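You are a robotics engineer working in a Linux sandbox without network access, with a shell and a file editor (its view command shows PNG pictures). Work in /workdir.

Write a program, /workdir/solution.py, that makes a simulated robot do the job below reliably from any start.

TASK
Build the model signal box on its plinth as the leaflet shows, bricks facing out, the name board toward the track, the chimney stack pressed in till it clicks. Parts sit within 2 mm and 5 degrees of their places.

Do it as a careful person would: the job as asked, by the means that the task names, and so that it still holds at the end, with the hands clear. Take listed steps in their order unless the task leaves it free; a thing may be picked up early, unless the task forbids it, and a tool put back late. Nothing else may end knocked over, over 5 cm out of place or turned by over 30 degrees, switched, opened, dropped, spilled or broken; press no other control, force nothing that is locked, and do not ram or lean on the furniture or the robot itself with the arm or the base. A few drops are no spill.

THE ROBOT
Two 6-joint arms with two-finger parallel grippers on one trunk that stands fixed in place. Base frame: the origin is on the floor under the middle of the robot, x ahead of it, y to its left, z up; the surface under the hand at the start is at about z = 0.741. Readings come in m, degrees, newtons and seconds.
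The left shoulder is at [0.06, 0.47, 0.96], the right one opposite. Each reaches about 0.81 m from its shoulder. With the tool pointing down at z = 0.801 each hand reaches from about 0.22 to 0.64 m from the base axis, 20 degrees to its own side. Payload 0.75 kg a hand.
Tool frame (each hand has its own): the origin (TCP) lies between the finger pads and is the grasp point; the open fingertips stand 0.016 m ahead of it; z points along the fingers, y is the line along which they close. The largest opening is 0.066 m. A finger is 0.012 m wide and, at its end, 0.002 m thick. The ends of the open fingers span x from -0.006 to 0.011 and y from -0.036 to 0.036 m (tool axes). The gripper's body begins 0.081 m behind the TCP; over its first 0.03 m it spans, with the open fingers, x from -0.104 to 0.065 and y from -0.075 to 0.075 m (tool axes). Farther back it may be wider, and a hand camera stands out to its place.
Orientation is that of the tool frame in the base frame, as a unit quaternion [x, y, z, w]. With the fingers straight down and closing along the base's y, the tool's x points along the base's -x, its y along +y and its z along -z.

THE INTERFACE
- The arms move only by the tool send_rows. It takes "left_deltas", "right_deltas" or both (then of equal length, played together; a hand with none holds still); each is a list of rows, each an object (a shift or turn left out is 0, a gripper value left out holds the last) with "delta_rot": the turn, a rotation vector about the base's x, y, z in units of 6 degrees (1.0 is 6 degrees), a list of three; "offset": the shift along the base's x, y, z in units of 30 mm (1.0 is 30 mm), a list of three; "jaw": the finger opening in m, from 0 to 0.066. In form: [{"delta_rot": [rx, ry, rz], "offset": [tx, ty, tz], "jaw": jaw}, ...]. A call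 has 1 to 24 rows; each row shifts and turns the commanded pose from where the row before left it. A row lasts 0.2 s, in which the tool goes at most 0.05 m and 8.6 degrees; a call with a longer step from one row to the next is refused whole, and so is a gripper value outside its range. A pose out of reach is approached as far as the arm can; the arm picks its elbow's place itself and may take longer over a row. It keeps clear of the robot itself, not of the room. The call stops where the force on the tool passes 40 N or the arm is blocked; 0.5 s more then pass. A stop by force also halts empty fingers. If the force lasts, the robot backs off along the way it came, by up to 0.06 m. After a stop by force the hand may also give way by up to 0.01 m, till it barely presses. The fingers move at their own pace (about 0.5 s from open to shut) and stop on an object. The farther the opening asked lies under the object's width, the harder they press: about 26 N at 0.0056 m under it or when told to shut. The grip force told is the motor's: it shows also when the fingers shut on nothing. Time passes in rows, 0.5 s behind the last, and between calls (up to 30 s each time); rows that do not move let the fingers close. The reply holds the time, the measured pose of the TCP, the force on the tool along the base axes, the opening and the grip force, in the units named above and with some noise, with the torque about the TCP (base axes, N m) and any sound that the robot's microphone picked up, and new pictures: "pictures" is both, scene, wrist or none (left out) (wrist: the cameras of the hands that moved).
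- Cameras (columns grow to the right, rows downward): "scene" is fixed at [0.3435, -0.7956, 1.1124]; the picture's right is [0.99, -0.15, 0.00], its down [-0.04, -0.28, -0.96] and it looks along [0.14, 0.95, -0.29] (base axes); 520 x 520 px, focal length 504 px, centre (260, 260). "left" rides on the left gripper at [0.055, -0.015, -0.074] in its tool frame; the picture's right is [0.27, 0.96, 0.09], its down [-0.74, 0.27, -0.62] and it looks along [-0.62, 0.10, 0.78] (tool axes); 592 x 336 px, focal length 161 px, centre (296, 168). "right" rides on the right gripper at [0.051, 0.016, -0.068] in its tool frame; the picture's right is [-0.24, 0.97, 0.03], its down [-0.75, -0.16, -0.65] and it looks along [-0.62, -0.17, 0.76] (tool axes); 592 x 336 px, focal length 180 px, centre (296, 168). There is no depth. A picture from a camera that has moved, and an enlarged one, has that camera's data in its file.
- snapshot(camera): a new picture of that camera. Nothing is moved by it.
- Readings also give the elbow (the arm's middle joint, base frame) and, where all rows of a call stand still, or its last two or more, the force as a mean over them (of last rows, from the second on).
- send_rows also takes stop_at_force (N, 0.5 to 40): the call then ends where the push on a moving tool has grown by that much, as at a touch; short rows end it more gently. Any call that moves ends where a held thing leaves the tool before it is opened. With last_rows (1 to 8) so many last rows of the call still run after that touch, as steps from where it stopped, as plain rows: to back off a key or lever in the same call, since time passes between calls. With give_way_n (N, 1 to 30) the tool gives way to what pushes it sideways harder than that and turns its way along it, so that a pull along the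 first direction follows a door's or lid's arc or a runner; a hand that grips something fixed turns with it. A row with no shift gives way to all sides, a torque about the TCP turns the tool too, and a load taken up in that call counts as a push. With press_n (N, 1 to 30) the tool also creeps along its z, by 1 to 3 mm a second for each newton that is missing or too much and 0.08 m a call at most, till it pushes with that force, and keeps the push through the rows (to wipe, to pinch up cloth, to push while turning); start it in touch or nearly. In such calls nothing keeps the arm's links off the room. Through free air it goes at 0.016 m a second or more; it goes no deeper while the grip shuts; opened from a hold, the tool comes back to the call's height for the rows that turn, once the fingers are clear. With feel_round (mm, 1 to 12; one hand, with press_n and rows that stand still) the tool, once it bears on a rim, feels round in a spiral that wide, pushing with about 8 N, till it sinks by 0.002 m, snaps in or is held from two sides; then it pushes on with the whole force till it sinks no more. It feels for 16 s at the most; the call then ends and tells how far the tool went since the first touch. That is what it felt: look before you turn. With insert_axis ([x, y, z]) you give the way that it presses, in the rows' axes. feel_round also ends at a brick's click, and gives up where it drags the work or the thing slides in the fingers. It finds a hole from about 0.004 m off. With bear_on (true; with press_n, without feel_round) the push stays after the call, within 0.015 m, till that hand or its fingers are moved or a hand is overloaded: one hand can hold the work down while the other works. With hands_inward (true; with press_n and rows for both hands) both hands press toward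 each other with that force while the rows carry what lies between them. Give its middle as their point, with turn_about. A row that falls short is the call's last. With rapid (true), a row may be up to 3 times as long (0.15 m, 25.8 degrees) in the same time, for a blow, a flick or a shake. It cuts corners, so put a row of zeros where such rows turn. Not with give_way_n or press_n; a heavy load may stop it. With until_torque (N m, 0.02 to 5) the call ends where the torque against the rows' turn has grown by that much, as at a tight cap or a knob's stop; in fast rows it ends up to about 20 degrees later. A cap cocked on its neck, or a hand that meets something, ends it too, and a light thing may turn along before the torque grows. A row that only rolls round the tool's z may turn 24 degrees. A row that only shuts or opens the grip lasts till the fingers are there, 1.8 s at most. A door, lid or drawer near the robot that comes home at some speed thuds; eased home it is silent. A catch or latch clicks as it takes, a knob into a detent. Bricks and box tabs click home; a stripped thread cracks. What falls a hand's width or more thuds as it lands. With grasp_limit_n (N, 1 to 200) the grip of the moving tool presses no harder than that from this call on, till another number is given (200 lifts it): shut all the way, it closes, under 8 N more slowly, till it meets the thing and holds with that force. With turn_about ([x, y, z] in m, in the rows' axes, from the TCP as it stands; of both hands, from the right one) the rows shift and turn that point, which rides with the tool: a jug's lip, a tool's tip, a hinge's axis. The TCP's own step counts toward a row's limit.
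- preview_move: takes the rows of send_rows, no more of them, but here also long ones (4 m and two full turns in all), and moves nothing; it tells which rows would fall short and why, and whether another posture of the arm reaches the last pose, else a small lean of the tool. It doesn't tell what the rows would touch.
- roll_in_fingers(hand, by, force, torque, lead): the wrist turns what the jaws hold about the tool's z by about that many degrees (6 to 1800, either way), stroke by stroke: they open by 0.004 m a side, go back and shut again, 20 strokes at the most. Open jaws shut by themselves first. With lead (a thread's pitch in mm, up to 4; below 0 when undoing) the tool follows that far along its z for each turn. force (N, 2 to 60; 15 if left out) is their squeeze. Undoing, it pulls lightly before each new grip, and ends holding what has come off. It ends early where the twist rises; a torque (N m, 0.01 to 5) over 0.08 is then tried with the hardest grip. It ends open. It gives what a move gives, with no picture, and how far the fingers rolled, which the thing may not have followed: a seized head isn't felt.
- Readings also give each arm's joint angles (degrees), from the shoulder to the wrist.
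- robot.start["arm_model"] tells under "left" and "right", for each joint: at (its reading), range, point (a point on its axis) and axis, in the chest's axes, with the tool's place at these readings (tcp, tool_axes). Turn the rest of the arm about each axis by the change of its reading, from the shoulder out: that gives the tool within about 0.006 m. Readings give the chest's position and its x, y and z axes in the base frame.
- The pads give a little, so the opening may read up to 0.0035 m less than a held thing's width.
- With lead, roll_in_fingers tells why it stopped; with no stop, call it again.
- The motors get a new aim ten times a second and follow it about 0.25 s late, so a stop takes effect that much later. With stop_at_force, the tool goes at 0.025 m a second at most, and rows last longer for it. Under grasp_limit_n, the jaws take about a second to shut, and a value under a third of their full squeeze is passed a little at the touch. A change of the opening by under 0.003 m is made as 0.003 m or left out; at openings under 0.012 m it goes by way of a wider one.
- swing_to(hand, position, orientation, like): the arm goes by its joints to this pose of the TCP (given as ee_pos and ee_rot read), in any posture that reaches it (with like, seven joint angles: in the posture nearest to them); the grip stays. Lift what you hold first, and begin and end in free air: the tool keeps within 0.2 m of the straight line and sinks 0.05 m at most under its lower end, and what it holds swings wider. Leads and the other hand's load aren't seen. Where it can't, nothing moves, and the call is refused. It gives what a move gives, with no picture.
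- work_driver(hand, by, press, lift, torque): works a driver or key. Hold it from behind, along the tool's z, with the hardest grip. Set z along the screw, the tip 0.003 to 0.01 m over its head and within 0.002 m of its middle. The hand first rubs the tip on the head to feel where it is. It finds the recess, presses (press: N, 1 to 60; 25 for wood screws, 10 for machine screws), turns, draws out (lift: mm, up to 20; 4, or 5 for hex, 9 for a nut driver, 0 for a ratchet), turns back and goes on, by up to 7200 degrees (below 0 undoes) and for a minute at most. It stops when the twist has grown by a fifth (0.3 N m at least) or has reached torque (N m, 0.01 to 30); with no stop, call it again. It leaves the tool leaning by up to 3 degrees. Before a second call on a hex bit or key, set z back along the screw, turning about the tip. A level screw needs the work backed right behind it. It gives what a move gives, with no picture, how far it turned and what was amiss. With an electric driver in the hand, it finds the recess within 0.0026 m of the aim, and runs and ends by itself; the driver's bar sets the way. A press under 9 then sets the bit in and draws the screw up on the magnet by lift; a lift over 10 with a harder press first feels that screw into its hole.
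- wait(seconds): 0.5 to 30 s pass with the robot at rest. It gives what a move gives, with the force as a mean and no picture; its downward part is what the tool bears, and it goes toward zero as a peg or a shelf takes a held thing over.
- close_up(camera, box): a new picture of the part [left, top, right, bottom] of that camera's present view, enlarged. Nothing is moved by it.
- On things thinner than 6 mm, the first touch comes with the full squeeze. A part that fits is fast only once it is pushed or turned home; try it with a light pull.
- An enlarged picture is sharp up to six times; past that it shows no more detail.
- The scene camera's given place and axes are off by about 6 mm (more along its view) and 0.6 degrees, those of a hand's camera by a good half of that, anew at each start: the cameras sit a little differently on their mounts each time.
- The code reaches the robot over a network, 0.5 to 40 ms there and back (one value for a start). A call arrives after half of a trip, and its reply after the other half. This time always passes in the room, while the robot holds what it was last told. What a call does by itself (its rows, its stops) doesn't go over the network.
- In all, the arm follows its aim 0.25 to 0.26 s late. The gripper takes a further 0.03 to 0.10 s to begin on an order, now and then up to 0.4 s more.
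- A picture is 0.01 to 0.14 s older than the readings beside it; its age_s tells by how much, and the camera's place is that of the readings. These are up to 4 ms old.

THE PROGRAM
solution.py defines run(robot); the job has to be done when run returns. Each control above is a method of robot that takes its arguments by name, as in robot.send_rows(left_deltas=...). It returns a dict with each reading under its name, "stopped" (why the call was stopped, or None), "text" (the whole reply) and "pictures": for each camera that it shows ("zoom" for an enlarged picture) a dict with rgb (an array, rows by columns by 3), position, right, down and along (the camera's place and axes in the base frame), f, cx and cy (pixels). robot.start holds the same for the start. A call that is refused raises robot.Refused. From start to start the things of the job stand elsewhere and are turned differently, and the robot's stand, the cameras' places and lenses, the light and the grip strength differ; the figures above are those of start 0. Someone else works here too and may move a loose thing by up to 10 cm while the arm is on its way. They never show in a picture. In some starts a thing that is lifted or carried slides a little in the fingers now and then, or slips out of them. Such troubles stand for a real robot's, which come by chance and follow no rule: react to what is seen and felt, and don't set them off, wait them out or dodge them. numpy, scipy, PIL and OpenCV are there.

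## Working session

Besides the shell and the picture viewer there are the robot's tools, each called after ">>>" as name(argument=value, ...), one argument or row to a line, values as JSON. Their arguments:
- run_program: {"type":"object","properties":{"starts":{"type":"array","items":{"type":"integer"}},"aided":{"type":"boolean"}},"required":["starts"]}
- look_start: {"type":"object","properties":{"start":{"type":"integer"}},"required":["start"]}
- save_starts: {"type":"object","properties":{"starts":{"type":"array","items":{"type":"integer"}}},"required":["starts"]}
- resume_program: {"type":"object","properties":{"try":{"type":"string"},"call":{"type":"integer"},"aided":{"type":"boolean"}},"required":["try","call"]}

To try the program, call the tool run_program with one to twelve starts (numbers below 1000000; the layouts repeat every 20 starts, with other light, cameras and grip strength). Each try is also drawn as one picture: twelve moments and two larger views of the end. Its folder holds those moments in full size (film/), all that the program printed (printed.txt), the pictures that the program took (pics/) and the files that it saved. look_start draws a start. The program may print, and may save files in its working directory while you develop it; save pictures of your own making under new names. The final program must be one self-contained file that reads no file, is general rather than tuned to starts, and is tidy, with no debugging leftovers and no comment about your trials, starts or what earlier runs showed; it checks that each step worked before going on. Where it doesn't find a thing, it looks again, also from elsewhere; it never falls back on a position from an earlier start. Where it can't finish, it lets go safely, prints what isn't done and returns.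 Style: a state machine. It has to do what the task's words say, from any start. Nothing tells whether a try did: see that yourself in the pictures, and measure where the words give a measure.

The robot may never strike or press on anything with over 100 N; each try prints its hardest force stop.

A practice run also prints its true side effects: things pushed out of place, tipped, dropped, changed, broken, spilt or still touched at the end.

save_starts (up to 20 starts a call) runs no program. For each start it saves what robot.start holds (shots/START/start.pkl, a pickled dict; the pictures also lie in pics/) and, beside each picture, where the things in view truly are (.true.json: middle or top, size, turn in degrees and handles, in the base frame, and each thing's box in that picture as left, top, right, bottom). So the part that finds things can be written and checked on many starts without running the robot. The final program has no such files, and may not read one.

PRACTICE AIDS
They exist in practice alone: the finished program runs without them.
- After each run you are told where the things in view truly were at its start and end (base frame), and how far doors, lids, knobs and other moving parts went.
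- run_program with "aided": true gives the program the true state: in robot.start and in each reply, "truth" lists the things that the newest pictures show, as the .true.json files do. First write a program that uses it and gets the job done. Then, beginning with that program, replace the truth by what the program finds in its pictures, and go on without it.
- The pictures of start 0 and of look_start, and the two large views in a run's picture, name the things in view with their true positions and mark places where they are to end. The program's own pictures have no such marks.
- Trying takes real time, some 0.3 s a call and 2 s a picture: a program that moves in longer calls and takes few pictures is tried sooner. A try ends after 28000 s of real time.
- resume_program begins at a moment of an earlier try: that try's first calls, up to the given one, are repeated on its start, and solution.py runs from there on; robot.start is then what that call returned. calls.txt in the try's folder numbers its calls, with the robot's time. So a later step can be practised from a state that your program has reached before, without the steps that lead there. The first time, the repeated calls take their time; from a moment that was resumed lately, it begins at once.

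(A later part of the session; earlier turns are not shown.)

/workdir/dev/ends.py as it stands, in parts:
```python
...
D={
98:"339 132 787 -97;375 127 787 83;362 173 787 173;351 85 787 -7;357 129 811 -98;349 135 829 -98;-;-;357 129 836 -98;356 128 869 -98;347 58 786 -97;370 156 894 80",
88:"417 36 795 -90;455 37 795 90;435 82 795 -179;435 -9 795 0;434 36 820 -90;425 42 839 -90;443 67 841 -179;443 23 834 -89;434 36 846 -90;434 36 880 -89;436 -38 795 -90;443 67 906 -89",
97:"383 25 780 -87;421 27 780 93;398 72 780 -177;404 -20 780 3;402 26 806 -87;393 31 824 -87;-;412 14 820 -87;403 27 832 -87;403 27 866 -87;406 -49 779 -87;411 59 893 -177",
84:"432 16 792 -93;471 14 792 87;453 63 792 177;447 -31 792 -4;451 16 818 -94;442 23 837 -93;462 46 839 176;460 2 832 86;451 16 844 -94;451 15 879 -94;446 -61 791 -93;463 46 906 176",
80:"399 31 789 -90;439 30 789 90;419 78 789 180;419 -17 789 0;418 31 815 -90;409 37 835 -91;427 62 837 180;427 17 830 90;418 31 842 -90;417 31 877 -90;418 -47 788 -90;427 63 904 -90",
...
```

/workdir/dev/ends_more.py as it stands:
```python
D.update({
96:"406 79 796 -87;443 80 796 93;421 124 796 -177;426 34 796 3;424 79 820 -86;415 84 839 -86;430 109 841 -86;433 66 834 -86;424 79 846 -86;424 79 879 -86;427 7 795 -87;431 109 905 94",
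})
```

>>> run_program(
  starts=[99,107,111,117,104,115],
)

```text
start 99: the program ran to its end; ended at 2442 s after 1319 calls; force stops 0; side effects: none; picture: runs/046_start99/film.png
truly, at the start (base frame, m): two-window wall middle [0.508, 0.188, 0.781], turned -82.0 degrees; flue wall middle [0.424, 0.208, 0.781], turned -90.0 degrees; door wall middle [0.351, 0.245, 0.781], turned -90.0 degrees; one-window wall middle [0.366, 0.162, 0.781], turned -88.0 degrees; socketed floor middle [0.549, 0.169, 0.767], turned -81.0 degrees; lever frame middle [0.397, -0.273, 0.775], turned -143.0 degrees; model stove middle [0.369, -0.186, 0.778], turned 107.0 degrees; model desk middle [0.268, -0.344, 0.761], turned 41.0 degrees; glazed cabin middle [0.505, -0.134, 0.782], turned -56.0 degrees; slate roof middle [0.423, -0.182, 0.774], turned -115.0 degrees; green stair unit middle [0.471, -0.267, 0.786], turned 150.0 degrees; brick chimney stack middle [0.608, -0.194, 0.755], turned -96.0 degrees; signal box plinth middle [0.383, -0.011, 0.788], turned -90.0 degrees; signal box kit board middle [0.423, -0.01, 0.758], turned -90.0 degrees; blue plug middle [0.492, 0.407, 0.755], turned 90.0 degrees; signal box leaflet middle [0.762, -0.048, 0.876], turned -87.0 degrees
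truly, at the end (base frame, m): two-window wall middle [0.377, 0.007, 0.794], turned -90.0 degrees; flue wall middle [0.414, 0.007, 0.794], turned 90.0 degrees; door wall middle [0.395, 0.052, 0.794], turned 180.0 degrees; one-window wall middle [0.394, -0.037, 0.794], turned 0.0 degrees; socketed floor middle [0.395, 0.007, 0.819], turned -90.0 degrees; lever frame middle [0.387, 0.013, 0.837], turned -90.0 degrees; model stove middle [0.404, 0.037, 0.839], turned -90.0 degrees; model desk middle [0.404, -0.005, 0.832], turned -90.0 degrees; glazed cabin middle [0.395, 0.007, 0.844], turned -90.0 degrees; slate roof middle [0.395, 0.007, 0.877], turned -90.0 degrees; green stair unit middle [0.394, -0.065, 0.794], turned -90.0 degrees; brick chimney stack middle [0.404, 0.037, 0.902], turned -91.0 degrees
In place: flue wall
In place: two-window wall
In place: one-window wall
In place: door wall
In place: floor
In place: stairs
In place: desk
In place: stove
In place: lever frame
In place: cabin
In place: roof
PICK: the chimney is no longer where it was
INSPECT: the chimney is not where it was
In place: chimney
The signal box is built.

start 107: the program ran to its end; ended at 2601 s after 1325 calls; force stops 0; side effects: none; picture: runs/046_start107/film.png
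truly, at the start (base frame, m): two-window wall middle [0.548, 0.179, 0.784], turned -91.0 degrees; flue wall middle [0.498, 0.177, 0.784], turned -95.0 degrees; door wall middle [0.424, 0.223, 0.784], turned -95.0 degrees; one-window wall middle [0.402, 0.144, 0.784], turned -107.0 degrees; socketed floor middle [0.565, -0.098, 0.768], turned 121.0 degrees; lever frame middle [0.306, -0.343, 0.777], turned 165.0 degrees; model stove middle [0.356, -0.267, 0.78], turned -118.0 degrees; model desk middle [0.439, -0.344, 0.772], turned -130.0 degrees; glazed cabin middle [0.562, -0.245, 0.785], turned 92.0 degrees; slate roof middle [0.439, -0.239, 0.776], turned 123.0 degrees; green stair unit middle [0.508, -0.337, 0.789], turned 6.0 degrees; brick chimney stack middle [0.652, 0.189, 0.756], turned -34.0 degrees; signal box plinth middle [0.432, -0.05, 0.791], turned -95.0 degrees; signal box kit board middle [0.474, -0.054, 0.759], turned -95.0 degrees
truly, at the end (base frame, m): two-window wall middle [0.428, -0.028, 0.797], turned -95.0 degrees; flue wall middle [0.467, -0.031, 0.797], turned 85.0 degrees; door wall middle [0.451, 0.018, 0.797], turned 175.0 degrees; one-window wall middle [0.443, -0.076, 0.797], turned -5.0 degrees; socketed floor middle [0.446, -0.029, 0.823], turned -95.0 degrees; lever frame middle [0.437, -0.022, 0.842], turned -95.0 degrees; model stove middle [0.457, 0.001, 0.845], turned 175.0 degrees; model desk middle [0.454, -0.044, 0.837], turned 85.0 degrees; glazed cabin middle [0.446, -0.028, 0.85], turned -95.0 degrees; slate roof middle [0.446, -0.028, 0.885], turned -95.0 degrees; green stair unit middle [0.439, -0.106, 0.797], turned -95.0 degrees; brick chimney stack middle [0.459, 0.002, 0.912], turned 85.0 degrees
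In place: flue wall
In place: two-window wall
In place: one-window wall
In place: door wall
In place: floor
In place: stairs
In place: desk
In place: stove
In place: lever frame
In place: cabin
In place: roof
PICK: the fingers did not close on the chimney
PICK: the fingers did not close on the chimney
In place: chimney
The signal box is built.

start 111: the program ran to its end; ended at 2511 s after 1333 calls; force stops 0; side effects: none; picture: runs/046_start111/film.png
truly, at the start (base frame, m): two-window wall middle [0.497, 0.103, 0.767], turned -92.0 degrees; flue wall middle [0.426, 0.092, 0.767], turned -92.0 degrees; door wall middle [0.351, 0.135, 0.767], turned -92.0 degrees; one-window wall middle [0.334, 0.066, 0.767], turned -87.0 degrees; socketed floor middle [0.536, -0.201, 0.751], turned 122.0 degrees; lever frame middle [0.543, -0.379, 0.76], turned -56.0 degrees; model stove middle [0.332, -0.252, 0.763], turned -64.0 degrees; model desk middle [0.524, -0.398, 0.755], turned -70.0 degrees; glazed cabin middle [0.505, -0.312, 0.768], turned 87.0 degrees; slate roof middle [0.391, -0.304, 0.759], turned -46.0 degrees; green stair unit middle [0.469, -0.398, 0.772], turned 119.0 degrees; brick chimney stack middle [0.289, -0.224, 0.75], turned 67.0 degrees; signal box plinth middle [0.372, -0.135, 0.774], turned -92.0 degrees; signal box kit board middle [0.414, -0.137, 0.742], turned -92.0 degrees; signal box leaflet middle [0.735, -0.133, 0.856], turned -89.0 degrees
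truly, at the end (base frame, m): two-window wall middle [0.368, -0.113, 0.78], turned -92.0 degrees; flue wall middle [0.406, -0.115, 0.78], turned 88.0 degrees; door wall middle [0.389, -0.068, 0.78], turned 178.0 degrees; one-window wall middle [0.384, -0.161, 0.78], turned -2.0 degrees; socketed floor middle [0.386, -0.114, 0.806], turned -92.0 degrees; lever frame middle [0.377, -0.108, 0.825], turned -92.0 degrees; model stove middle [0.396, -0.083, 0.827], turned -2.0 degrees; model desk middle [0.395, -0.128, 0.82], turned 88.0 degrees; glazed cabin middle [0.386, -0.114, 0.832], turned -92.0 degrees; slate roof middle [0.387, -0.113, 0.867], turned -92.0 degrees; green stair unit middle [0.384, -0.19, 0.779], turned -92.0 degrees; brick chimney stack middle [0.398, -0.082, 0.894], turned 178.0 degrees
INSERT: it is not clear how the flue wall lies in the fingers
INSERT: it is not clear how the flue wall lies in the fingers
In place: flue wall
In place: two-window wall
In place: one-window wall
In place: door wall
In place: floor
In place: stairs
In place: desk
In place: stove
In place: lever frame
PICK: the cabin is no longer where it was
INSPECT: the cabin is not where it was
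In place: cabin
In place: roof
In place: chimney
The signal box is built.

start 117: the program ran to its end; ended at 2575 s after 1331 calls; force stops 0; side effects: none; picture: runs/046_start117/film.png
truly, at the start (base frame, m): two-window wall middle [0.507, 0.234, 0.766], turned -93.0 degrees; flue wall middle [0.454, 0.234, 0.766], turned -90.0 degrees; door wall middle [0.389, 0.264, 0.766], turned -86.0 degrees; one-window wall middle [0.378, 0.195, 0.766], turned -90.0 degrees; socketed floor middle [0.603, 0.148, 0.748], turned 80.0 degrees; lever frame middle [0.313, -0.133, 0.76], turned -8.0 degrees; model stove middle [0.627, -0.229, 0.739], turned -85.0 degrees; model desk middle [0.341, -0.223, 0.755], turned 113.0 degrees; glazed cabin middle [0.532, -0.121, 0.768], turned 19.0 degrees; slate roof middle [0.451, -0.175, 0.759], turned 116.0 degrees; green stair unit middle [0.542, -0.252, 0.772], turned -9.0 degrees; brick chimney stack middle [0.416, 0.188, 0.75], turned 138.0 degrees; signal box plinth middle [0.409, 0.005, 0.773], turned -90.0 degrees; signal box kit board middle [0.451, 0.005, 0.742], turned -90.0 degrees
truly, at the end (base frame, m): two-window wall middle [0.404, 0.024, 0.78], turned -91.0 degrees; flue wall middle [0.442, 0.023, 0.78], turned 89.0 degrees; door wall middle [0.423, 0.07, 0.78], turned 179.0 degrees; one-window wall middle [0.421, -0.023, 0.78], turned -1.0 degrees; socketed floor middle [0.423, 0.023, 0.806], turned -91.0 degrees; lever frame middle [0.414, 0.029, 0.824], turned -91.0 degrees; model desk middle [0.432, 0.01, 0.82], turned -91.0 degrees; glazed cabin middle [0.423, 0.023, 0.832], turned -91.0 degrees; slate roof middle [0.422, 0.022, 0.866], turned -91.0 degrees; green stair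 unit middle [0.421, -0.052, 0.779], turned -91.0 degrees; brick chimney stack middle [0.433, 0.053, 0.893], turned 88.0 degrees
In place: flue wall
In place: two-window wall
In place: one-window wall
In place: door wall
In place: floor
In place: stairs
In place: desk
In place: stove
In place: lever frame
In place: cabin
In place: roof
In place: chimney
The signal box is built.

start 104: the program ran to its end; ended at 2394 s after 1284 calls; force stops 0; side effects: none; picture: runs/046_start104/film.png
truly, at the start (base frame, m): two-window wall middle [0.562, 0.221, 0.778], turned -93.0 degrees; flue wall middle [0.491, 0.224, 0.778], turned -93.0 degrees; door wall middle [0.416, 0.267, 0.778], turned -93.0 degrees; one-window wall middle [0.412, 0.188, 0.778], turned -93.0 degrees; socketed floor middle [0.622, 0.081, 0.762], turned -163.0 degrees; lever frame middle [0.31, -0.241, 0.768], turned -180.0 degrees; model stove middle [0.569, -0.264, 0.774], turned 176.0 degrees; model desk middle [0.304, -0.182, 0.756], turned 151.0 degrees; glazed cabin middle [0.589, -0.18, 0.779], turned -91.0 degrees; slate roof middle [0.442, -0.285, 0.771], turned 83.0 degrees; green stair unit middle [0.527, -0.288, 0.783], turned -168.0 degrees; brick chimney stack middle [0.339, 0.227, 0.757], turned 177.0 degrees; signal box plinth middle [0.436, -0.005, 0.785], turned -93.0 degrees; signal box kit board middle [0.478, -0.007, 0.754], turned -93.0 degrees
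truly, at the end (base frame, m): two-window wall middle [0.428, 0.015, 0.792], turned -94.0 degrees; flue wall middle [0.467, 0.012, 0.792], turned 86.0 degrees; door wall middle [0.45, 0.061, 0.792], turned 176.0 degrees; one-window wall middle [0.444, -0.034, 0.792], turned -4.0 degrees; socketed floor middle [0.446, 0.014, 0.818], turned -94.0 degrees; lever frame middle [0.437, 0.02, 0.837], turned -94.0 degrees; model stove middle [0.457, 0.044, 0.839], turned 176.0 degrees; model desk middle [0.455, -0.001, 0.832], turned 86.0 degrees; glazed cabin middle [0.447, 0.014, 0.844], turned -94.0 degrees; slate roof middle [0.447, 0.014, 0.879], turned -94.0 degrees; green stair unit middle [0.442, -0.063, 0.791], turned -94.0 degrees; brick chimney stack middle [0.459, 0.045, 0.906], turned 176.0 degrees
In place: flue wall
In place: two-window wall
In place: one-window wall
In place: door wall
PICK: the floor is no longer where it was
In place: floor
In place: stairs
In place: desk
In place: stove
In place: lever frame
In place: cabin
In place: roof
In place: chimney
The signal box is built.

start 115: the program ran to its end; ended at 2780 s after 1424 calls; force stops 0; side effects: none; picture: runs/046_start115/film.png
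truly, at the start (base frame, m): two-window wall middle [0.438, 0.238, 0.769], turned -100.0 degrees; flue wall middle [0.388, 0.237, 0.769], turned -91.0 degrees; door wall middle [0.316, 0.276, 0.769], turned -91.0 degrees; one-window wall middle [0.314, 0.201, 0.769], turned -91.0 degrees; socketed floor middle [0.497, 0.02, 0.754], turned 160.0 degrees; lever frame middle [0.224, 0.018, 0.757], turned 153.0 degrees; model stove middle [0.535, -0.241, 0.755], turned 133.0 degrees; model desk middle [0.316, -0.15, 0.758], turned -22.0 degrees; glazed cabin middle [0.459, -0.109, 0.77], turned -59.0 degrees; slate roof middle [0.389, -0.162, 0.762], turned 87.0 degrees; green stair unit middle [0.454, -0.236, 0.774], turned -36.0 degrees; brick chimney stack middle [0.459, 0.127, 0.753], turned -168.0 degrees; signal box plinth middle [0.341, 0.019, 0.775], turned -91.0 degrees; signal box kit board middle [0.381, 0.018, 0.746], turned -91.0 degrees; signal box leaflet middle [0.682, -0.006, 0.87], turned -92.0 degrees; blue plug middle [0.46, 0.433, 0.743], turned 89.0 degrees
truly, at the end (base frame, m): two-window wall middle [0.336, 0.037, 0.782], turned -92.0 degrees; flue wall middle [0.373, 0.036, 0.782], turned 88.0 degrees; door wall middle [0.355, 0.081, 0.782], turned 178.0 degrees; one-window wall middle [0.352, -0.008, 0.782], turned -2.0 degrees; socketed floor middle [0.355, 0.036, 0.806], turned -92.0 degrees; lever frame middle [0.346, 0.042, 0.824], turned -92.0 degrees; model stove middle [0.364, 0.066, 0.827], turned 178.0 degrees; model desk middle [0.363, 0.023, 0.82], turned -92.0 degrees; glazed cabin middle [0.355, 0.036, 0.831], turned -91.0 degrees; slate roof middle [0.355, 0.036, 0.864], turned -91.0 degrees; green stair unit middle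 [0.352, -0.035, 0.781], turned -92.0 degrees; brick chimney stack middle [0.365, 0.066, 0.89], turned 178.0 degrees
In place: flue wall
In place: two-window wall
In place: one-window wall
In place: door wall
In place: floor
In place: stairs
In place: desk
In place: stove
In place: lever frame
PICK: the cabin is no longer where it was
INSPECT: the cabin is not where it was
In place: cabin
In place: roof
In place: chimney
The signal box is built.
```

```bash
cd /workdir/dev && cat >> ends_more.py <<'E'
D.update({
99:"377 7 794 -90;414 7 794 90;395 52 794 180;394 -37 794 0;395 7 819 -90;387 13 837 -90;404 37 839 -90;404 -5 832 -90;395 7 844 -90;395 7 877 -90;394 -65 794 -90;404 37 902 -91",
107:"428 -28 797 -95;467 -31 797 85;451 18 797 175;443 -76 797 -5;446 -29 823 -95;437 -22 842 -95;457 1 845 175;454 -44 837 85;446 -28 850 -95;446 -28 885 -95;439 -106 797 -95;459 2 912 85",
111:"368 -113 780 -92;406 -115 780 88;389 -68 780 178;384 -161 780 -2;386 -114 806 -92;377 -108 825 -92;396 -83 827 -2;395 -128 820 88;386 -114 832 -92;387 -113 867 -92;384 -190 779 -92;398 -82 894 178",
117:"404 24 780 -91;442 23 780 89;423 70 780 179;421 -23 780 -1;423 23 806 -91;414 29 824 -91;-;432 10 820 -91;423 23 832 -91;422 22 866 -91;421 -52 779 -91;433 53 893 88",
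104:"428 15 792 -94;467 12 792 86;450 61 792 176;444 -34 792 -4;446 14 818 -94;437 20 837 -94;457 44 839 176;455 -1 832 86;447 14 844 -94;447 14 879 -94;442 -63 791 -94;459 45 906 176",
115:"336 37 782 -92;373 36 782 88;355 81 782 178;352 -8 782 -2;355 36 806 -92;346 42 824 -92;364 66 827 178;363 23 820 -92;355 36 831 -91;355 36 864 -91;352 -35 781 -92;365 66 890 178",
})
E
python ends.py 99 107 111 117 104 115; cd ..; for s in 99 107 111 117 104 115; do echo $s; grep -n -i -E "click|thud|left the tool|stopp" runs/046_start$s/calls.txt | cut -c1-200 | head; done; head -3 runs/046_start99/calls.txt | cut -c1-300
```

```text
99 scale 0.936 worst 1.3 mm (levers), 1 deg (chimney); hidden:
107 scale 0.994 worst 1.6 mm (stove), 0 deg (two); hidden:
111 scale 0.984 worst 1.5 mm (chimney), 0 deg (two); hidden:
117 scale 0.975 worst 1.7 mm (chimney), 1 deg (chimney); hidden: stove
104 scale 0.987 worst 1.1 mm (stove), 0 deg (two); hidden:
115 scale 0.931 worst 1.9 mm (cabin), 1 deg (cabin); hidden:
99
107
111
117
104
115
1 6.5 s send_rows
2 11.9 s send_rows
3 11.9 s close_up
```

```bash
cd /workdir && cat src/80_hands.py
```

```text
# ---------------------------------------------------------------------------------------------
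# Handling the parts
# ---------------------------------------------------------------------------------------------

class Hands:
    """Picks parts up, measures them in the fingers and puts them down."""

    LIGHT_GRIP = 4    # newtons

    def __init__(self, rig, finder):
        self.rig, self.site, self.cameras, self.finder = rig, rig.site, rig.cameras, finder

    def _approach(self, arm, body, orientation):
        """Brings the arm's camera near a body, with the tool turned like that."""
        relief = self.site.relief()
        for distance in range(int(110 + body.shape.radius), 400, 15):
            tool = arm.sight_pose(body.middle, orientation, distance)
            if self.rig.room_at(arm, tool, relief):
                return self.rig.travel(arm, tool)
        self.rig.travel(arm, shift(Z * 70) @ orientation)

    @staticmethod
    def _lower(arm, tool, heights):
        """Comes down to these heights above a pose, learning the arm's lag at each."""
        for height in heights:
            goal = shift(Z * height) @ tool
            arm.follow([goal], pace=max(apart(arm.tool, goal) / 6, 1.5), learn=min(height / 20, 0.6))
            trace('lower', height, tw(inv(shift(goal[:3, 3])) @ arm.tool @ inv(pose(goal[:3, :3]))), arm.lift)

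    @staticmethod
    def rise(arm):
        start = arm.tool
        arm.follow([shift(Z * 25) @ start], pace=4, rest=0)
        arm.follow([shift(Z * 70) @ start], pace=10)

    @staticmethod
    def _close(plan, grip):
        """Shuts the fingers on a part at that pose among them and tells whether they have it; if not, they open."""
        plan.arm.grip(0)
        trace('closed', plan.arm.opening, plan.width)
        widest = plan.width + 3.5 + angle(squaring(STILL, grip), STILL) / 2
        if min(0.8 * plan.width, plan.width - 2.2) < plan.arm.opening < widest:
            return True
        plan.arm.grip(plan.opening)
        return False

    def pick(self, name, plan, wary):
        """Takes the part. If wary, it gives up at the least doubt that the part is still in its place. A standing
        wall is righted and drawn out of its rack with a light grip, so as not to jolt the board; for a lying
        one, the fingers go down till they touch the ground."""
        arm, body = plan.arm, self.site.parts[name]
        taking, standing = inv(body.T) @ plan.pick, name in WALLS and body.T[2, 2] > 0.99

        def goal():
            righting = about(apply(body.T, Z * 4), inv(facing(0, body.T[:3, 2]))) if standing else STILL
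            return righting @ body.T @ taking

        self._approach(arm, body, goal())
        arm.grip(WIDE_OPEN)
        first = self.cameras.close_on(arm.name, body.surroundings(10))
        if not self.finder.refine(name, [first], 8) and wary:
            raise Trouble(f'the {name} is no longer where it was')
        if self.site.relief(but=name).headroom(apply(goal(), finger_points(WIDE_OPEN)), 8).min() < -22:
            arm.grip(plan.opening)
        self.rig.travel(arm, shift(Z * 45) @ goal())
        self._lower(arm, goal(), (28,))
        if not self.finder.refine(name, [first, self.cameras.close_on(arm.name, body.surroundings(6))], 2) and wary:
            raise Trouble(f'the {name} is no longer where it was')
        arm.grip(plan.opening)
        self._lower(arm, goal(), (16, 6, -2 if name in WALLS and not standing else 0))
        arm.grip(0, self.LIGHT_GRIP)
        trace('light', arm.opening, arm.reply[arm.name + '_gripper_force'])
        grip = inv(arm.tool) @ goal() @ inv(taking)
        if standing:
            arm.follow([shift(Z * 14) @ arm.tool], pace=2)
        if not self._close(plan, grip):
            self.rise(arm)
            raise Trouble(f'the fingers did not close on the {name}')
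        self.rig.load = Load(arm, name, body.shape, arm.opening + 1, grip, plan.pinched)
        del self.site.parts[name]
        self.rise(arm)
        self.measure_aloft()
        trace('grip vs plan', tw(self.rig.load.grip @ taking), 'askew', angle(squaring(STILL, self.rig.load.grip), STILL), arm.reply[arm.name + '_gripper_force'])
        if arm.opening > np.ptp(apply(self.rig.load.grip, body.shape.points)[:, 1]) + 0.7:
            self.set_down(body.T)
            raise Trouble(f'the fingers caught something else with the {name}')

    def _measure(self, views, spread, doubt):
        """Corrects the pose of the part in the fingers, in which it may have slid and turned. Tells whether
        the views show that clearly."""
        load = self.rig.load
        if not load.held:
            raise Trouble(f'the {load.name} has slipped out of the fingers')
        body, pinch = load.centred, load.arm.tool @ shift(-Z * 4) @ turn(X, -90)
        if load.askew:
            starts = [start @ squaring(load.arm.tool, body.T, share) for share in np.linspace(0, 1, 5)
                      for start in grid(pinch, 0, 1, range(-16, 17, 8))]
            body = body.moved(scan(views, [body], starts, grid(pinch, 5, 1, (-3, 0, 3), (-1.5, 0, 1.5)), 1.2)[0][1])
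        terms = views, [body], self.site.bodies(), [Freedom([body], pinch, spread), *unsteady(views[1:], doubt)]
        fit = best_fit(nudges(pinch, spread[0]), *terms)
        for enough, reach, turns in ((0.8, 6, range(-8, 9, 8)), (0.65, 16, range(-88, 89, 8))):
            if fit.share < enough:
                found = scan(views, [body], grid(pinch, 0, 1, turns), grid(pinch, reach, 1, (-3, 0, 3)), 1.2)
                fit = best_fit([fit.motion, *(motion for _, motion in found[:3])], *terms)
        trace('measure', fit.share, np.array([fit.share_of(v) for v in views]), sweep(views, [body.moved(fit.motion)], STILL[None], 1.2, self.site.bodies())[0], fit.x[0] * [1, 1, 1, 57, 57, 57])
        show('held', [v.moved(fit.motion_of(v)) for v in views], [body.moved(fit.motion), *self.site.building])
        if fit.share > 0.52:
            load.grip = inv(load.arm.tool) @ fit.motion @ body.T
        return fit.share > 0.52

    def measure_aloft(self):
        load = self.rig.load
        self._measure([self.cameras.close_on(camera, load.body.surroundings(8)) for camera in (load.arm.name, 'scene')],
                      (2, 2, 1.5, 3, 3, 5), 1.5)

    def show_face(self):
        """Shows the outer face of the held wall to the other hand's camera, which tells its top from its foot."""
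        rig, load = self.rig, self.rig.load
        spot, relief = self.site.board.middle + Z * 180, self.site.relief()
        frontal = facing(spot, spot - rig.other(load.arm).shoulder - Z * 150)
        tilts = sorted(itertools.product(range(-60, 61, 15), repeat=2), key=np.linalg.norm)
        for (a, b), roll in itertools.product(tilts, range(0, 360, 20)):
            shown = frontal @ turn(X, a) @ turn(Y, b) @ turn(Z, roll) @ turn(X, 90)
            tool = load.tool_for(shown @ shift(-load.shape.middle))
            if load.arm.leeway(tool) > 10 and rig.aloft(load.arm, tool, relief):
                rig.travel(load.arm, tool)
                break
        self.measure_aloft()
        rig.post_watcher(load.arm, load.body.surroundings(0), -load.body.T[:3, 1])
        views, qualities = [self.cameras.close_on(rig.onlookers[-1], load.body.surroundings(8))], []
        flips = STILL, about(load.shape.middle * Z, turn(Y, 180))
        for body in (Body(load.shape, load.body.T @ flip) for flip in flips):
            fit = best_fit(nudges(body.T, 2), views, [body], [], [Freedom([body], shift(body.middle), np.full(6, 1.5))])
            qualities.append(fit.share + sweep(views, [body.moved(fit.motion)], STILL[None], 0.8, blend=(1, 1))[0])
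        load.grip = load.grip @ flips[np.argmax(qualities)]
        trace('face', np.array(qualities), load.body.T[:3, 1] @ unit(load.body.middle - views[0].eye), np.degrees(load.arm.q))
        show('face', views, [load.body])

    def measure_at_seat(self):
        """Finds anew where the building stands and how the held part lies against it."""
        load = self.rig.load
        seat = Body(load.shape, self.site.seat(load.name))
        points = np.r_[load.body.surroundings(4), seat.surroundings(25 - seat.shape.radius / 3)]
        views = self.finder.views_at_seat(load.arm, points)
        self.finder.track(views, [load.body])
        if not self._measure(views, (1.5, 1.5, 0.7, 2, 1, 3), 0.25):
            raise Trouble(f'it is not clear how the {load.name} lies in the fingers')

    def release(self, T, gap):
        """Lets go of the part, which should come to rest at that pose."""
        load = self.rig.load
        load.arm.grip(load.arm.opening + 1 + gap)
        self.rig.load = None
        self.finder.note(load.name, T)
        self.rise(load.arm)
        load.arm.grip(WIDE_OPEN)

    def set_down(self, T):
        load = self.rig.load
        self.rig.travel(load.arm, shift(Z * 45) @ load.tool_for(T))
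        self._lower(load.arm, load.tool_for(T), (25,))
        self.measure_aloft()
        self._lower(load.arm, shift(-Z * 0.7) @ load.tool_for(T), (14, 6, 0))
        self.release(T, 8)

    def hand_over(self, meeting):
        rig, load, plan = self.rig, self.rig.load, meeting.taker
        giver, taker, taking = load.arm, plan.arm, inv(meeting.T) @ plan.pick
        rig.travel(giver, load.tool_for(meeting.T))
        self.measure_aloft()
        rig.cross(taker, load.body.T @ taking @ shift(-Z * 110))
        for short in (60, 35):
            taker.follow([load.body.T @ taking @ shift(-Z * short)], pace=6, learn=0.5)
        body = load.body
        view = self.cameras.close_on(taker.name, body.surroundings(10))
        freedom = Freedom([body], shift(body.middle), np.repeat((2, 0.3), 3))
        fit = best_fit(nudges(body.T, 2), [view], [body], [], [freedom])
        show('meeting', [view], [body.moved(fit.motion)])
        trace('meeting', fit.share, fit.x[0])
        if fit.share > 0.55:
            taker.bias = inv(fit.motion)
        taker.grip(plan.opening)
        for short in (22, 12, 0):
            taker.follow([body.T @ taking @ shift(-Z * short)], pace=2, learn=short / 50)
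            trace('reach', tw(inv(body.T @ taking) @ taker.tool))
        leaving, grip = taker, inv(taker.tool) @ body.T
        if self._close(plan, grip):
            rig.load, leaving = Load(taker, load.name, load.shape, taker.opening + 1, grip, plan.pinched), giver
            giver.grip(load.width + 14)
        leaving.follow(between(leaving.tool, leaving.tool @ shift(-Z * 110), 4), pace=8)
        leaving.grip(WIDE_OPEN)
        rig.park(leaving)
        if leaving is taker:
            raise Trouble(f'the other hand did not get hold of the {load.name}')
        self.measure_aloft()

    def press(self, name, hardest, wary):
        """Pushes straight down on the top of a part with the shut fingers, harder and harder, till it clicks.
        If wary, it gives up at the least doubt that the part stands there. Gives the arm that did it."""
        body = self.site.parts[name]
        top = apply(body.T, Z * body.shape.high[2])
        arm, tool = Planner(self.site, self.rig.arms.values(), name).touch(top)
        touching = inv(shift(top)) @ tool
        self.rig.travel(arm, shift(Z * 40) @ tool)
        self.rig.post_watcher(arm, top[None])
        self._lower(arm, tool, (24,))
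        if not self.finder.seated(name, arm, PARTS[name].depth, 11) and wary:
            raise Trouble(f'the {name} does not stand in its socket')
        arm.grip(0)
        tool = shift(apply(body.T, Z * body.shape.high[2])) @ touching
        for _ in range(4):
            self._lower(arm, tool, (14, 8, 4, -1.5))
            if np.linalg.norm((arm.tool - tool)[:2, 3]) < 1.6:
                arm.bear_down(hardest)
                break
            arm.follow([shift(Z * 22) @ arm.tool], pace=4)
        self.rise(arm)
        arm.grip(WIDE_OPEN)
        return arm

    def centre(self, name, plan):
        """Nudges a seated part to its ideal place, and the storeys with it: the hand stands still there while the
        fingers close lightly and open again."""
        arm, body = plan.arm, self.site.parts[name]
        self.rig.travel(arm, shift(Z * 50) @ plan.pick)
        self.rig.post_watcher(arm, body.middle[None])
        arm.grip(plan.opening)
        self._lower(arm, plan.pick, (32,))
        self.finder.track(self.finder.views_at_seat(arm, body.surroundings(35)), [body])
        tool = self.site.seat(name, ideal=True) @ inv(body.T) @ plan.pick
        for _ in range(5):
            self._lower(arm, tool, (14, 6, 1.5))
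            if abs((inv(tool) @ arm.tool)[1, 3]) < 0.4:
                arm.grip(0, self.LIGHT_GRIP)
                trace('pinched', arm.opening, plan.width, arm.reply[arm.name + '_gripper_force'])
                arm.grip(plan.opening)
                break
            arm.follow([shift(Z * 22) @ arm.tool], pace=4)
        self.rise(arm)
        arm.grip(WIDE_OPEN)


class Insertion:
    """Feeds the held part into its seat: tilted, one corner first, and only then upright.
    All poses here are in the seat's axes."""

    def __init__(self, hands, way):
        self.hands, self.site, self.load, self.way = hands, hands.site, hands.rig.load, way
        self.name, self.arm, self.part = self.load.name, self.load.arm, PARTS[self.load.name]
        self.rim = self.part.depth * self.site.scale
        self.foot = np.array([(1, 1, 0), (1, -1, 0), (-1, 1, 0), (-1, -1, 0)]) \
            * (*np.multiply(way.corner, self.part.foot), 0) * self.site.scale
        self.onward = np.multiply(way.corner, np.sign(self.part.inset))

    @property
    def now(self):
        return inv(self.site.seat(self.name)) @ self.load.body.T @ inv(self.way.fold)

    @property
    def depths(self):
        """How far each corner of the foot is under the rim; the first is the one that leads."""
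        return self.rim - apply(self.now, self.foot)[:, 2]

    @property
    def to_go(self):
        """How far the leading corner still is from the seat's corner, in x and y."""
        return (self.foot[0] - apply(self.now, self.foot[0]))[:2] * self.onward

    def _entry(self, height):
        return entry_pose(self.part, self.site.scale, self.way.corner, height)

    def _tool_for(self, T):
        return self.load.tool_for(self.site.seat(self.name) @ T @ self.way.fold)

    def _go(self, *poses, pace=1.0, learn=0.0):
        self.arm.follow([self._tool_for(T) for T in poses], pace, learn=learn)
        tell(self, 'go', poses[-1])

    def _look(self):
        self.hands.measure_at_seat()
        tell(self, 'SEEN')

    def hover(self):
        self.hands.rig.travel(self.arm, self._tool_for(self._entry(32)))
        self.hands.rig.post_watcher(self.arm, apply(self.site.seat(self.name), self.foot + Z * (self.rim + 8)))

    def attempt(self):
        """Tells whether the part clicked, or got deep enough to be let go; if not, it is lifted out again."""
        clicks = self.arm.clicks
        self._go(self._entry(18), pace=3, learn=0.7)
        self._go(self._entry(11), pace=2, learn=0.4)
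        self._look()
        if self._land() and self._slide_in() and self._sink() or self.arm.clicks > clicks:
            return True
        self._go(shift(Z * (max(self.depths.max(), 0) + 8)) @ self.now, self._entry(26), pace=2)
        return False

    def _astray(self):
        return self.depths[0] < 0.6 and (self.to_go < -0.3).any()

    def _land(self):
        for height in (7, 4.5, 2.5):
            self._go(self._entry(height), learn=0.25)
        for height in (-1.2, -2, -2.8):
            if self.depths[0] < 0.8 and not (height < -1.5 and self._astray()):
                self._go(self._entry(height))
        return not self._astray() and (self.to_go < np.abs(self.part.inset) * 1.5 + 1.4).all()

    def _slide_in(self):
        """Nudges the leading corner into the seat's, bearing down lightly, till the whole foot drops in.
        In a direction in which the foot is already caught, the push stays light."""
        for _ in range(3):
            beyond = np.full(2, 0.4)
            for _ in range(4):
                if self.depths.min() > 1 or self._astray():
                    break
                aside = (np.abs(self.part.inset) + beyond) * self.onward
                self._go(shift((*aside, 0)) @ self._entry(-max(self.depths[0], 0) - 1.8), pace=0.5)
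                beyond += 0.3 + 0.5 * np.clip(self.to_go, -0.4, 1)
                beyond = np.minimum(beyond, np.where(self.depths[[2, 1]] > 1.5, 1.5, 3))
            self._look()
            if self.depths.min() > 0.6 or self._astray():
                break
        return self.depths.min() > 0.1

    def _sink(self):
        """Rights the part and lowers it. Where it sticks, the push is eased and its pose measured anew."""
        shortfall, stalls = self.way.shortfall, 0
        while stalls < 3:
            upright, before = angle(self.now, STILL) < 2, self.now[2, 3]
            while True:
                stride = 7 if upright and self.depths.min() > 3 else 4
                goal = max(self.now[2, 3] - stride, shortfall - 0.5)
                self._go(shift(Z * goal), pace=1.5)
                if not upright or goal < shortfall or self.now[2, 3] > goal + 3:
                    break
            self._look()
            if self.depths.min() < 0 or np.abs(self.to_go).max() > 2.7:
                break
            if self.now[2, 3] < min(shortfall + 3, self.rim - 2) and angle(self.now, STILL) < 4:
                return True
            stalls += self.now[2, 3] > before - 1
        return False
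```

```bash
cd /workdir && cat src/90_job.py
```

```text
# ---------------------------------------------------------------------------------------------
# The job
# ---------------------------------------------------------------------------------------------

class State(enum.Enum):
    CALIBRATE = enum.auto()
    SURVEY = enum.auto()
    INSPECT = enum.auto()
    PICK = enum.auto()
    CARRY = enum.auto()
    SET_DOWN = enum.auto()
    HAND_OVER = enum.auto()
    INSERT = enum.auto()
    RELEASE = enum.auto()
    PRESS = enum.auto()
    CHECK = enum.auto()
    CENTRE = enum.auto()
    RECOVER = enum.auto()
    GIVE_UP = enum.auto()
    FINISH = enum.auto()


class Job:
    """The state machine. Each state is a method that does its step and names the next state."""

    MOST_TROUBLES, MOST_GRASPS = 12, 20    # with any one part
    MOST_FINISHES, MOST_DRIFT = 6, 1.4     # the drift in millimetres
    PUSHES = (24, 30, 36)                  # newtons, for one try after the other

    def __init__(self, robot):
        self.site = Site()
        self.rig = Rig(robot, self.site)
        self.finder = Finder(self.rig)
        self.hands = Hands(self.rig, self.finder)
        self.planner = self.step = self.worker = None
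        self.troubles, self.grasps = collections.Counter(), collections.Counter()
        self.misses = []     # where the hands have tried to take the part since it was last held
        self.finishes = 0    # and how often it has been pressed or checked since then

    @property
    def name(self):
        """The part whose turn it is."""
        return next((name for name in PARTS if name not in self.site.built), None)

    @property
    def fast(self):
        """Whether that part has clicked home; to lift it then would take the roof along."""
        return self.name == 'chimney' and sum(arm.clicks for arm in self.rig.arms.values()) > 0

    def run(self, state=State.CALIBRATE):
        while state:
            watch(self, state)
            try:
                state = getattr(self, state.name.lower())()
            except Exception as trouble:    # whatever it is, the hands must not be left at the work
                print(f'{state.name}: {trouble}')
                trace('TROUBLE', trouble if isinstance(trouble, Trouble) else traceback.format_exc())
                state = self._after_trouble(state)
        missing = [name for name in PARTS if name not in self.site.built]
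        print('Not done: ' + ', '.join(missing) if missing else 'The signal box is built.')

    def _after_trouble(self, state):
        self.troubles[self.name] += 1
        if state in (State.GIVE_UP, State.FINISH):
            return State.FINISH if state is State.GIVE_UP else None
        return State.RECOVER if self.troubles[self.name] < self.MOST_TROUBLES else State.GIVE_UP

    def _next_part(self):
        print(f'In place: {self.name}')
        self.site.built.append(self.name)
        return State.SURVEY if self.name else State.FINISH

    # The states

    def calibrate(self):
        self.rig.calibrate()
        self.finder.survey(PARTS)
        return State.SURVEY

    def survey(self):
        self.finder.take_stock()
        if self.troubles[self.name]:
            self.finder.review(self.name)
        if self.fast:
            self.finder.note(self.name, self.site.seat(self.name))
            return self._next_part()
        if not self.finder.find(self.name):
            self.troubles[self.name] += 2
            raise Trouble(f'the {self.name} is nowhere to be seen')
        return State.INSPECT

    def inspect(self):
        self.finder.inspect(self.name)
        if self.site.in_seat(self.name):
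            if self.name == 'chimney' and self.finishes < len(self.PUSHES):
                return State.PRESS
            if not self.finishes and self.finder.seated(self.name):
                return self._next_part()
        self.planner = Planner(self.site, self.rig.arms.values(), self.name, self.misses)
        self.step = self.planner.plan(self.site.parts[self.name].T)
        if not self.step:
            raise Trouble(f'neither hand can take the {self.name}')
        trace('=====', self.name, self.step.arm.name, self.step.cost, 'lean', np.degrees(np.arccos(-self.step.pick[2, 2])), 'cant', np.degrees(np.arcsin(self.step.pick[2, 1])), (inv(self.site.parts[self.name].T) @ self.step.pick)[:3, 3])
        return State.PICK

    def pick(self):
        fallen = self.name in WALLS and self.site.parts[self.name].T[2, 1] > 0.5
        self.misses.append(self.step.pick)
        self.hands.pick(self.name, self.step, self.troubles[self.name] % 2 == 0)
        if fallen:
            self.hands.show_face()
        return State.CARRY

    def carry(self):
        """Decides where the part goes from the grasp that it has come to be in."""
        self.misses, self.finishes = [], 0
        self.grasps[self.name] += 1
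        if self.grasps[self.name] > self.MOST_GRASPS:
            return State.GIVE_UP
        if self.finder.find_ground():
            self.planner = Planner(self.site, self.rig.arms.values(), self.name)
        load = self.rig.load
        hold = load.arm, inv(load.grip), load.width
        self.step = None if load.failures > 1 else cheapest(self.planner.ways(*hold))
        if self.step and load.askew:
            self.step.cost += Planner.FAIR
        if not self.step or self.step.cost > Planner.FAIR:
            self.step = cheapest([self.step, self.planner.stopover(*hold), self.planner.meeting(*hold)])
        if not self.step:
            raise Trouble(f'the {self.name} can not be put anywhere as it is held')
        trace('carry', type(self.step).__name__, self.step.cost)
        return {Way: State.INSERT, Stopover: State.SET_DOWN, Meeting: State.HAND_OVER}[type(self.step)]

    def set_down(self):
        self.hands.set_down(self.step.T)
        return State.INSPECT

    def hand_over(self):
        self.hands.hand_over(self.step)
        return State.CARRY

    def insert(self):
        load = self.rig.load
        ways, self.worker = self.planner.ways(load.arm, inv(load.grip), load.width), load.arm
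        Insertion(self.hands, ways[0]).hover()
        for attempt in range(6):
            self.step = ways[attempt // 2 % len(ways)]
            trace('-- attempt', attempt, self.step.corner, self.step.shortfall, len(ways))
            if Insertion(self.hands, self.step).attempt():
                return State.RELEASE
        raise Trouble(f'the {self.name} does not go in')

    def release(self):
        self.hands.release(self.site.seat(self.name) @ self.step.fold, PARTS[self.name].release)
        return State.PRESS if self.name == 'chimney' and not self.fast else State.CHECK

    def press(self):
        self.finishes += 1
        self.worker = self.hands.press(self.name, self.PUSHES[self.finishes - 1], self.finishes == 1)
        if not self.fast:
            raise Trouble(f'the {self.name} does not click')
        return State.CHECK

    def check(self):
        """Looks whether the part sits right; after a click, whether the part that it is in still does."""
        self.finishes += 1
        name = PARTS[self.name].parent if self.fast else self.name
        if not (self.finder.seated(name, self.worker) or self.finder.seated(name)):
            raise Trouble(f'the {name} does not sit right')
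        return State.CENTRE if self.fast else self._next_part()

    def centre(self):
        """The push may have shifted each storey within its play. Where that adds up, the top is nudged back."""
        site, name = self.site, self.name
        self.finder.note(name, site.seat(name))
        drift = max(map(site.drift, (name, PARTS[name].parent)), key=np.linalg.norm)
        trace('DRIFT', *(site.drift(n) @ site.plinth.T[:3, :2] for n in (*site.storeys, name)))
        if np.linalg.norm(drift) > self.MOST_DRIFT and self.finishes < self.MOST_FINISHES:
            if plan := Planner(site, self.rig.arms.values(), name).pinch(site.seat(name), drift):
                trace('pinch', plan.arm.name, plan.cost, plan.opening, *(inv(site.seat(name)) @ plan.pick)[:3, 1:].T)
                self.hands.centre(name, plan)
                self.worker = plan.arm
                return State.CHECK
        return self._next_part()

    def recover(self):
        load = self.rig.load
        if not self.rig.calibrated:
            return State.CALIBRATE
        if load and self.fast:
            return State.RELEASE
        if load:
            self.hands.rise(load.arm)
            load.arm.grip(0)
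            if load.held:
                load.failures += 1
                self.hands.measure_aloft()
                self.planner = Planner(self.site, self.rig.arms.values(), self.name)
                return State.CARRY
            self.finder.lose(load.name, load.body)
            self.rig.load = None
        for arm in self.rig.arms.values():
            arm.grip(arm.opening + 12)    # so that it takes nothing along
        self.rig.park_all()
        for arm in self.rig.arms.values():
            arm.grip(WIDE_OPEN)
        return State.SURVEY

    def give_up(self):
        load = self.rig.load
        if load and load.held and (stopover := self.planner.stopover(load.arm, inv(load.grip), load.width)):
            self.hands.set_down(stopover.T)
        return State.FINISH

    def finish(self):
        self.rig.park_all()


def run(robot):
    Job(robot).run()
```

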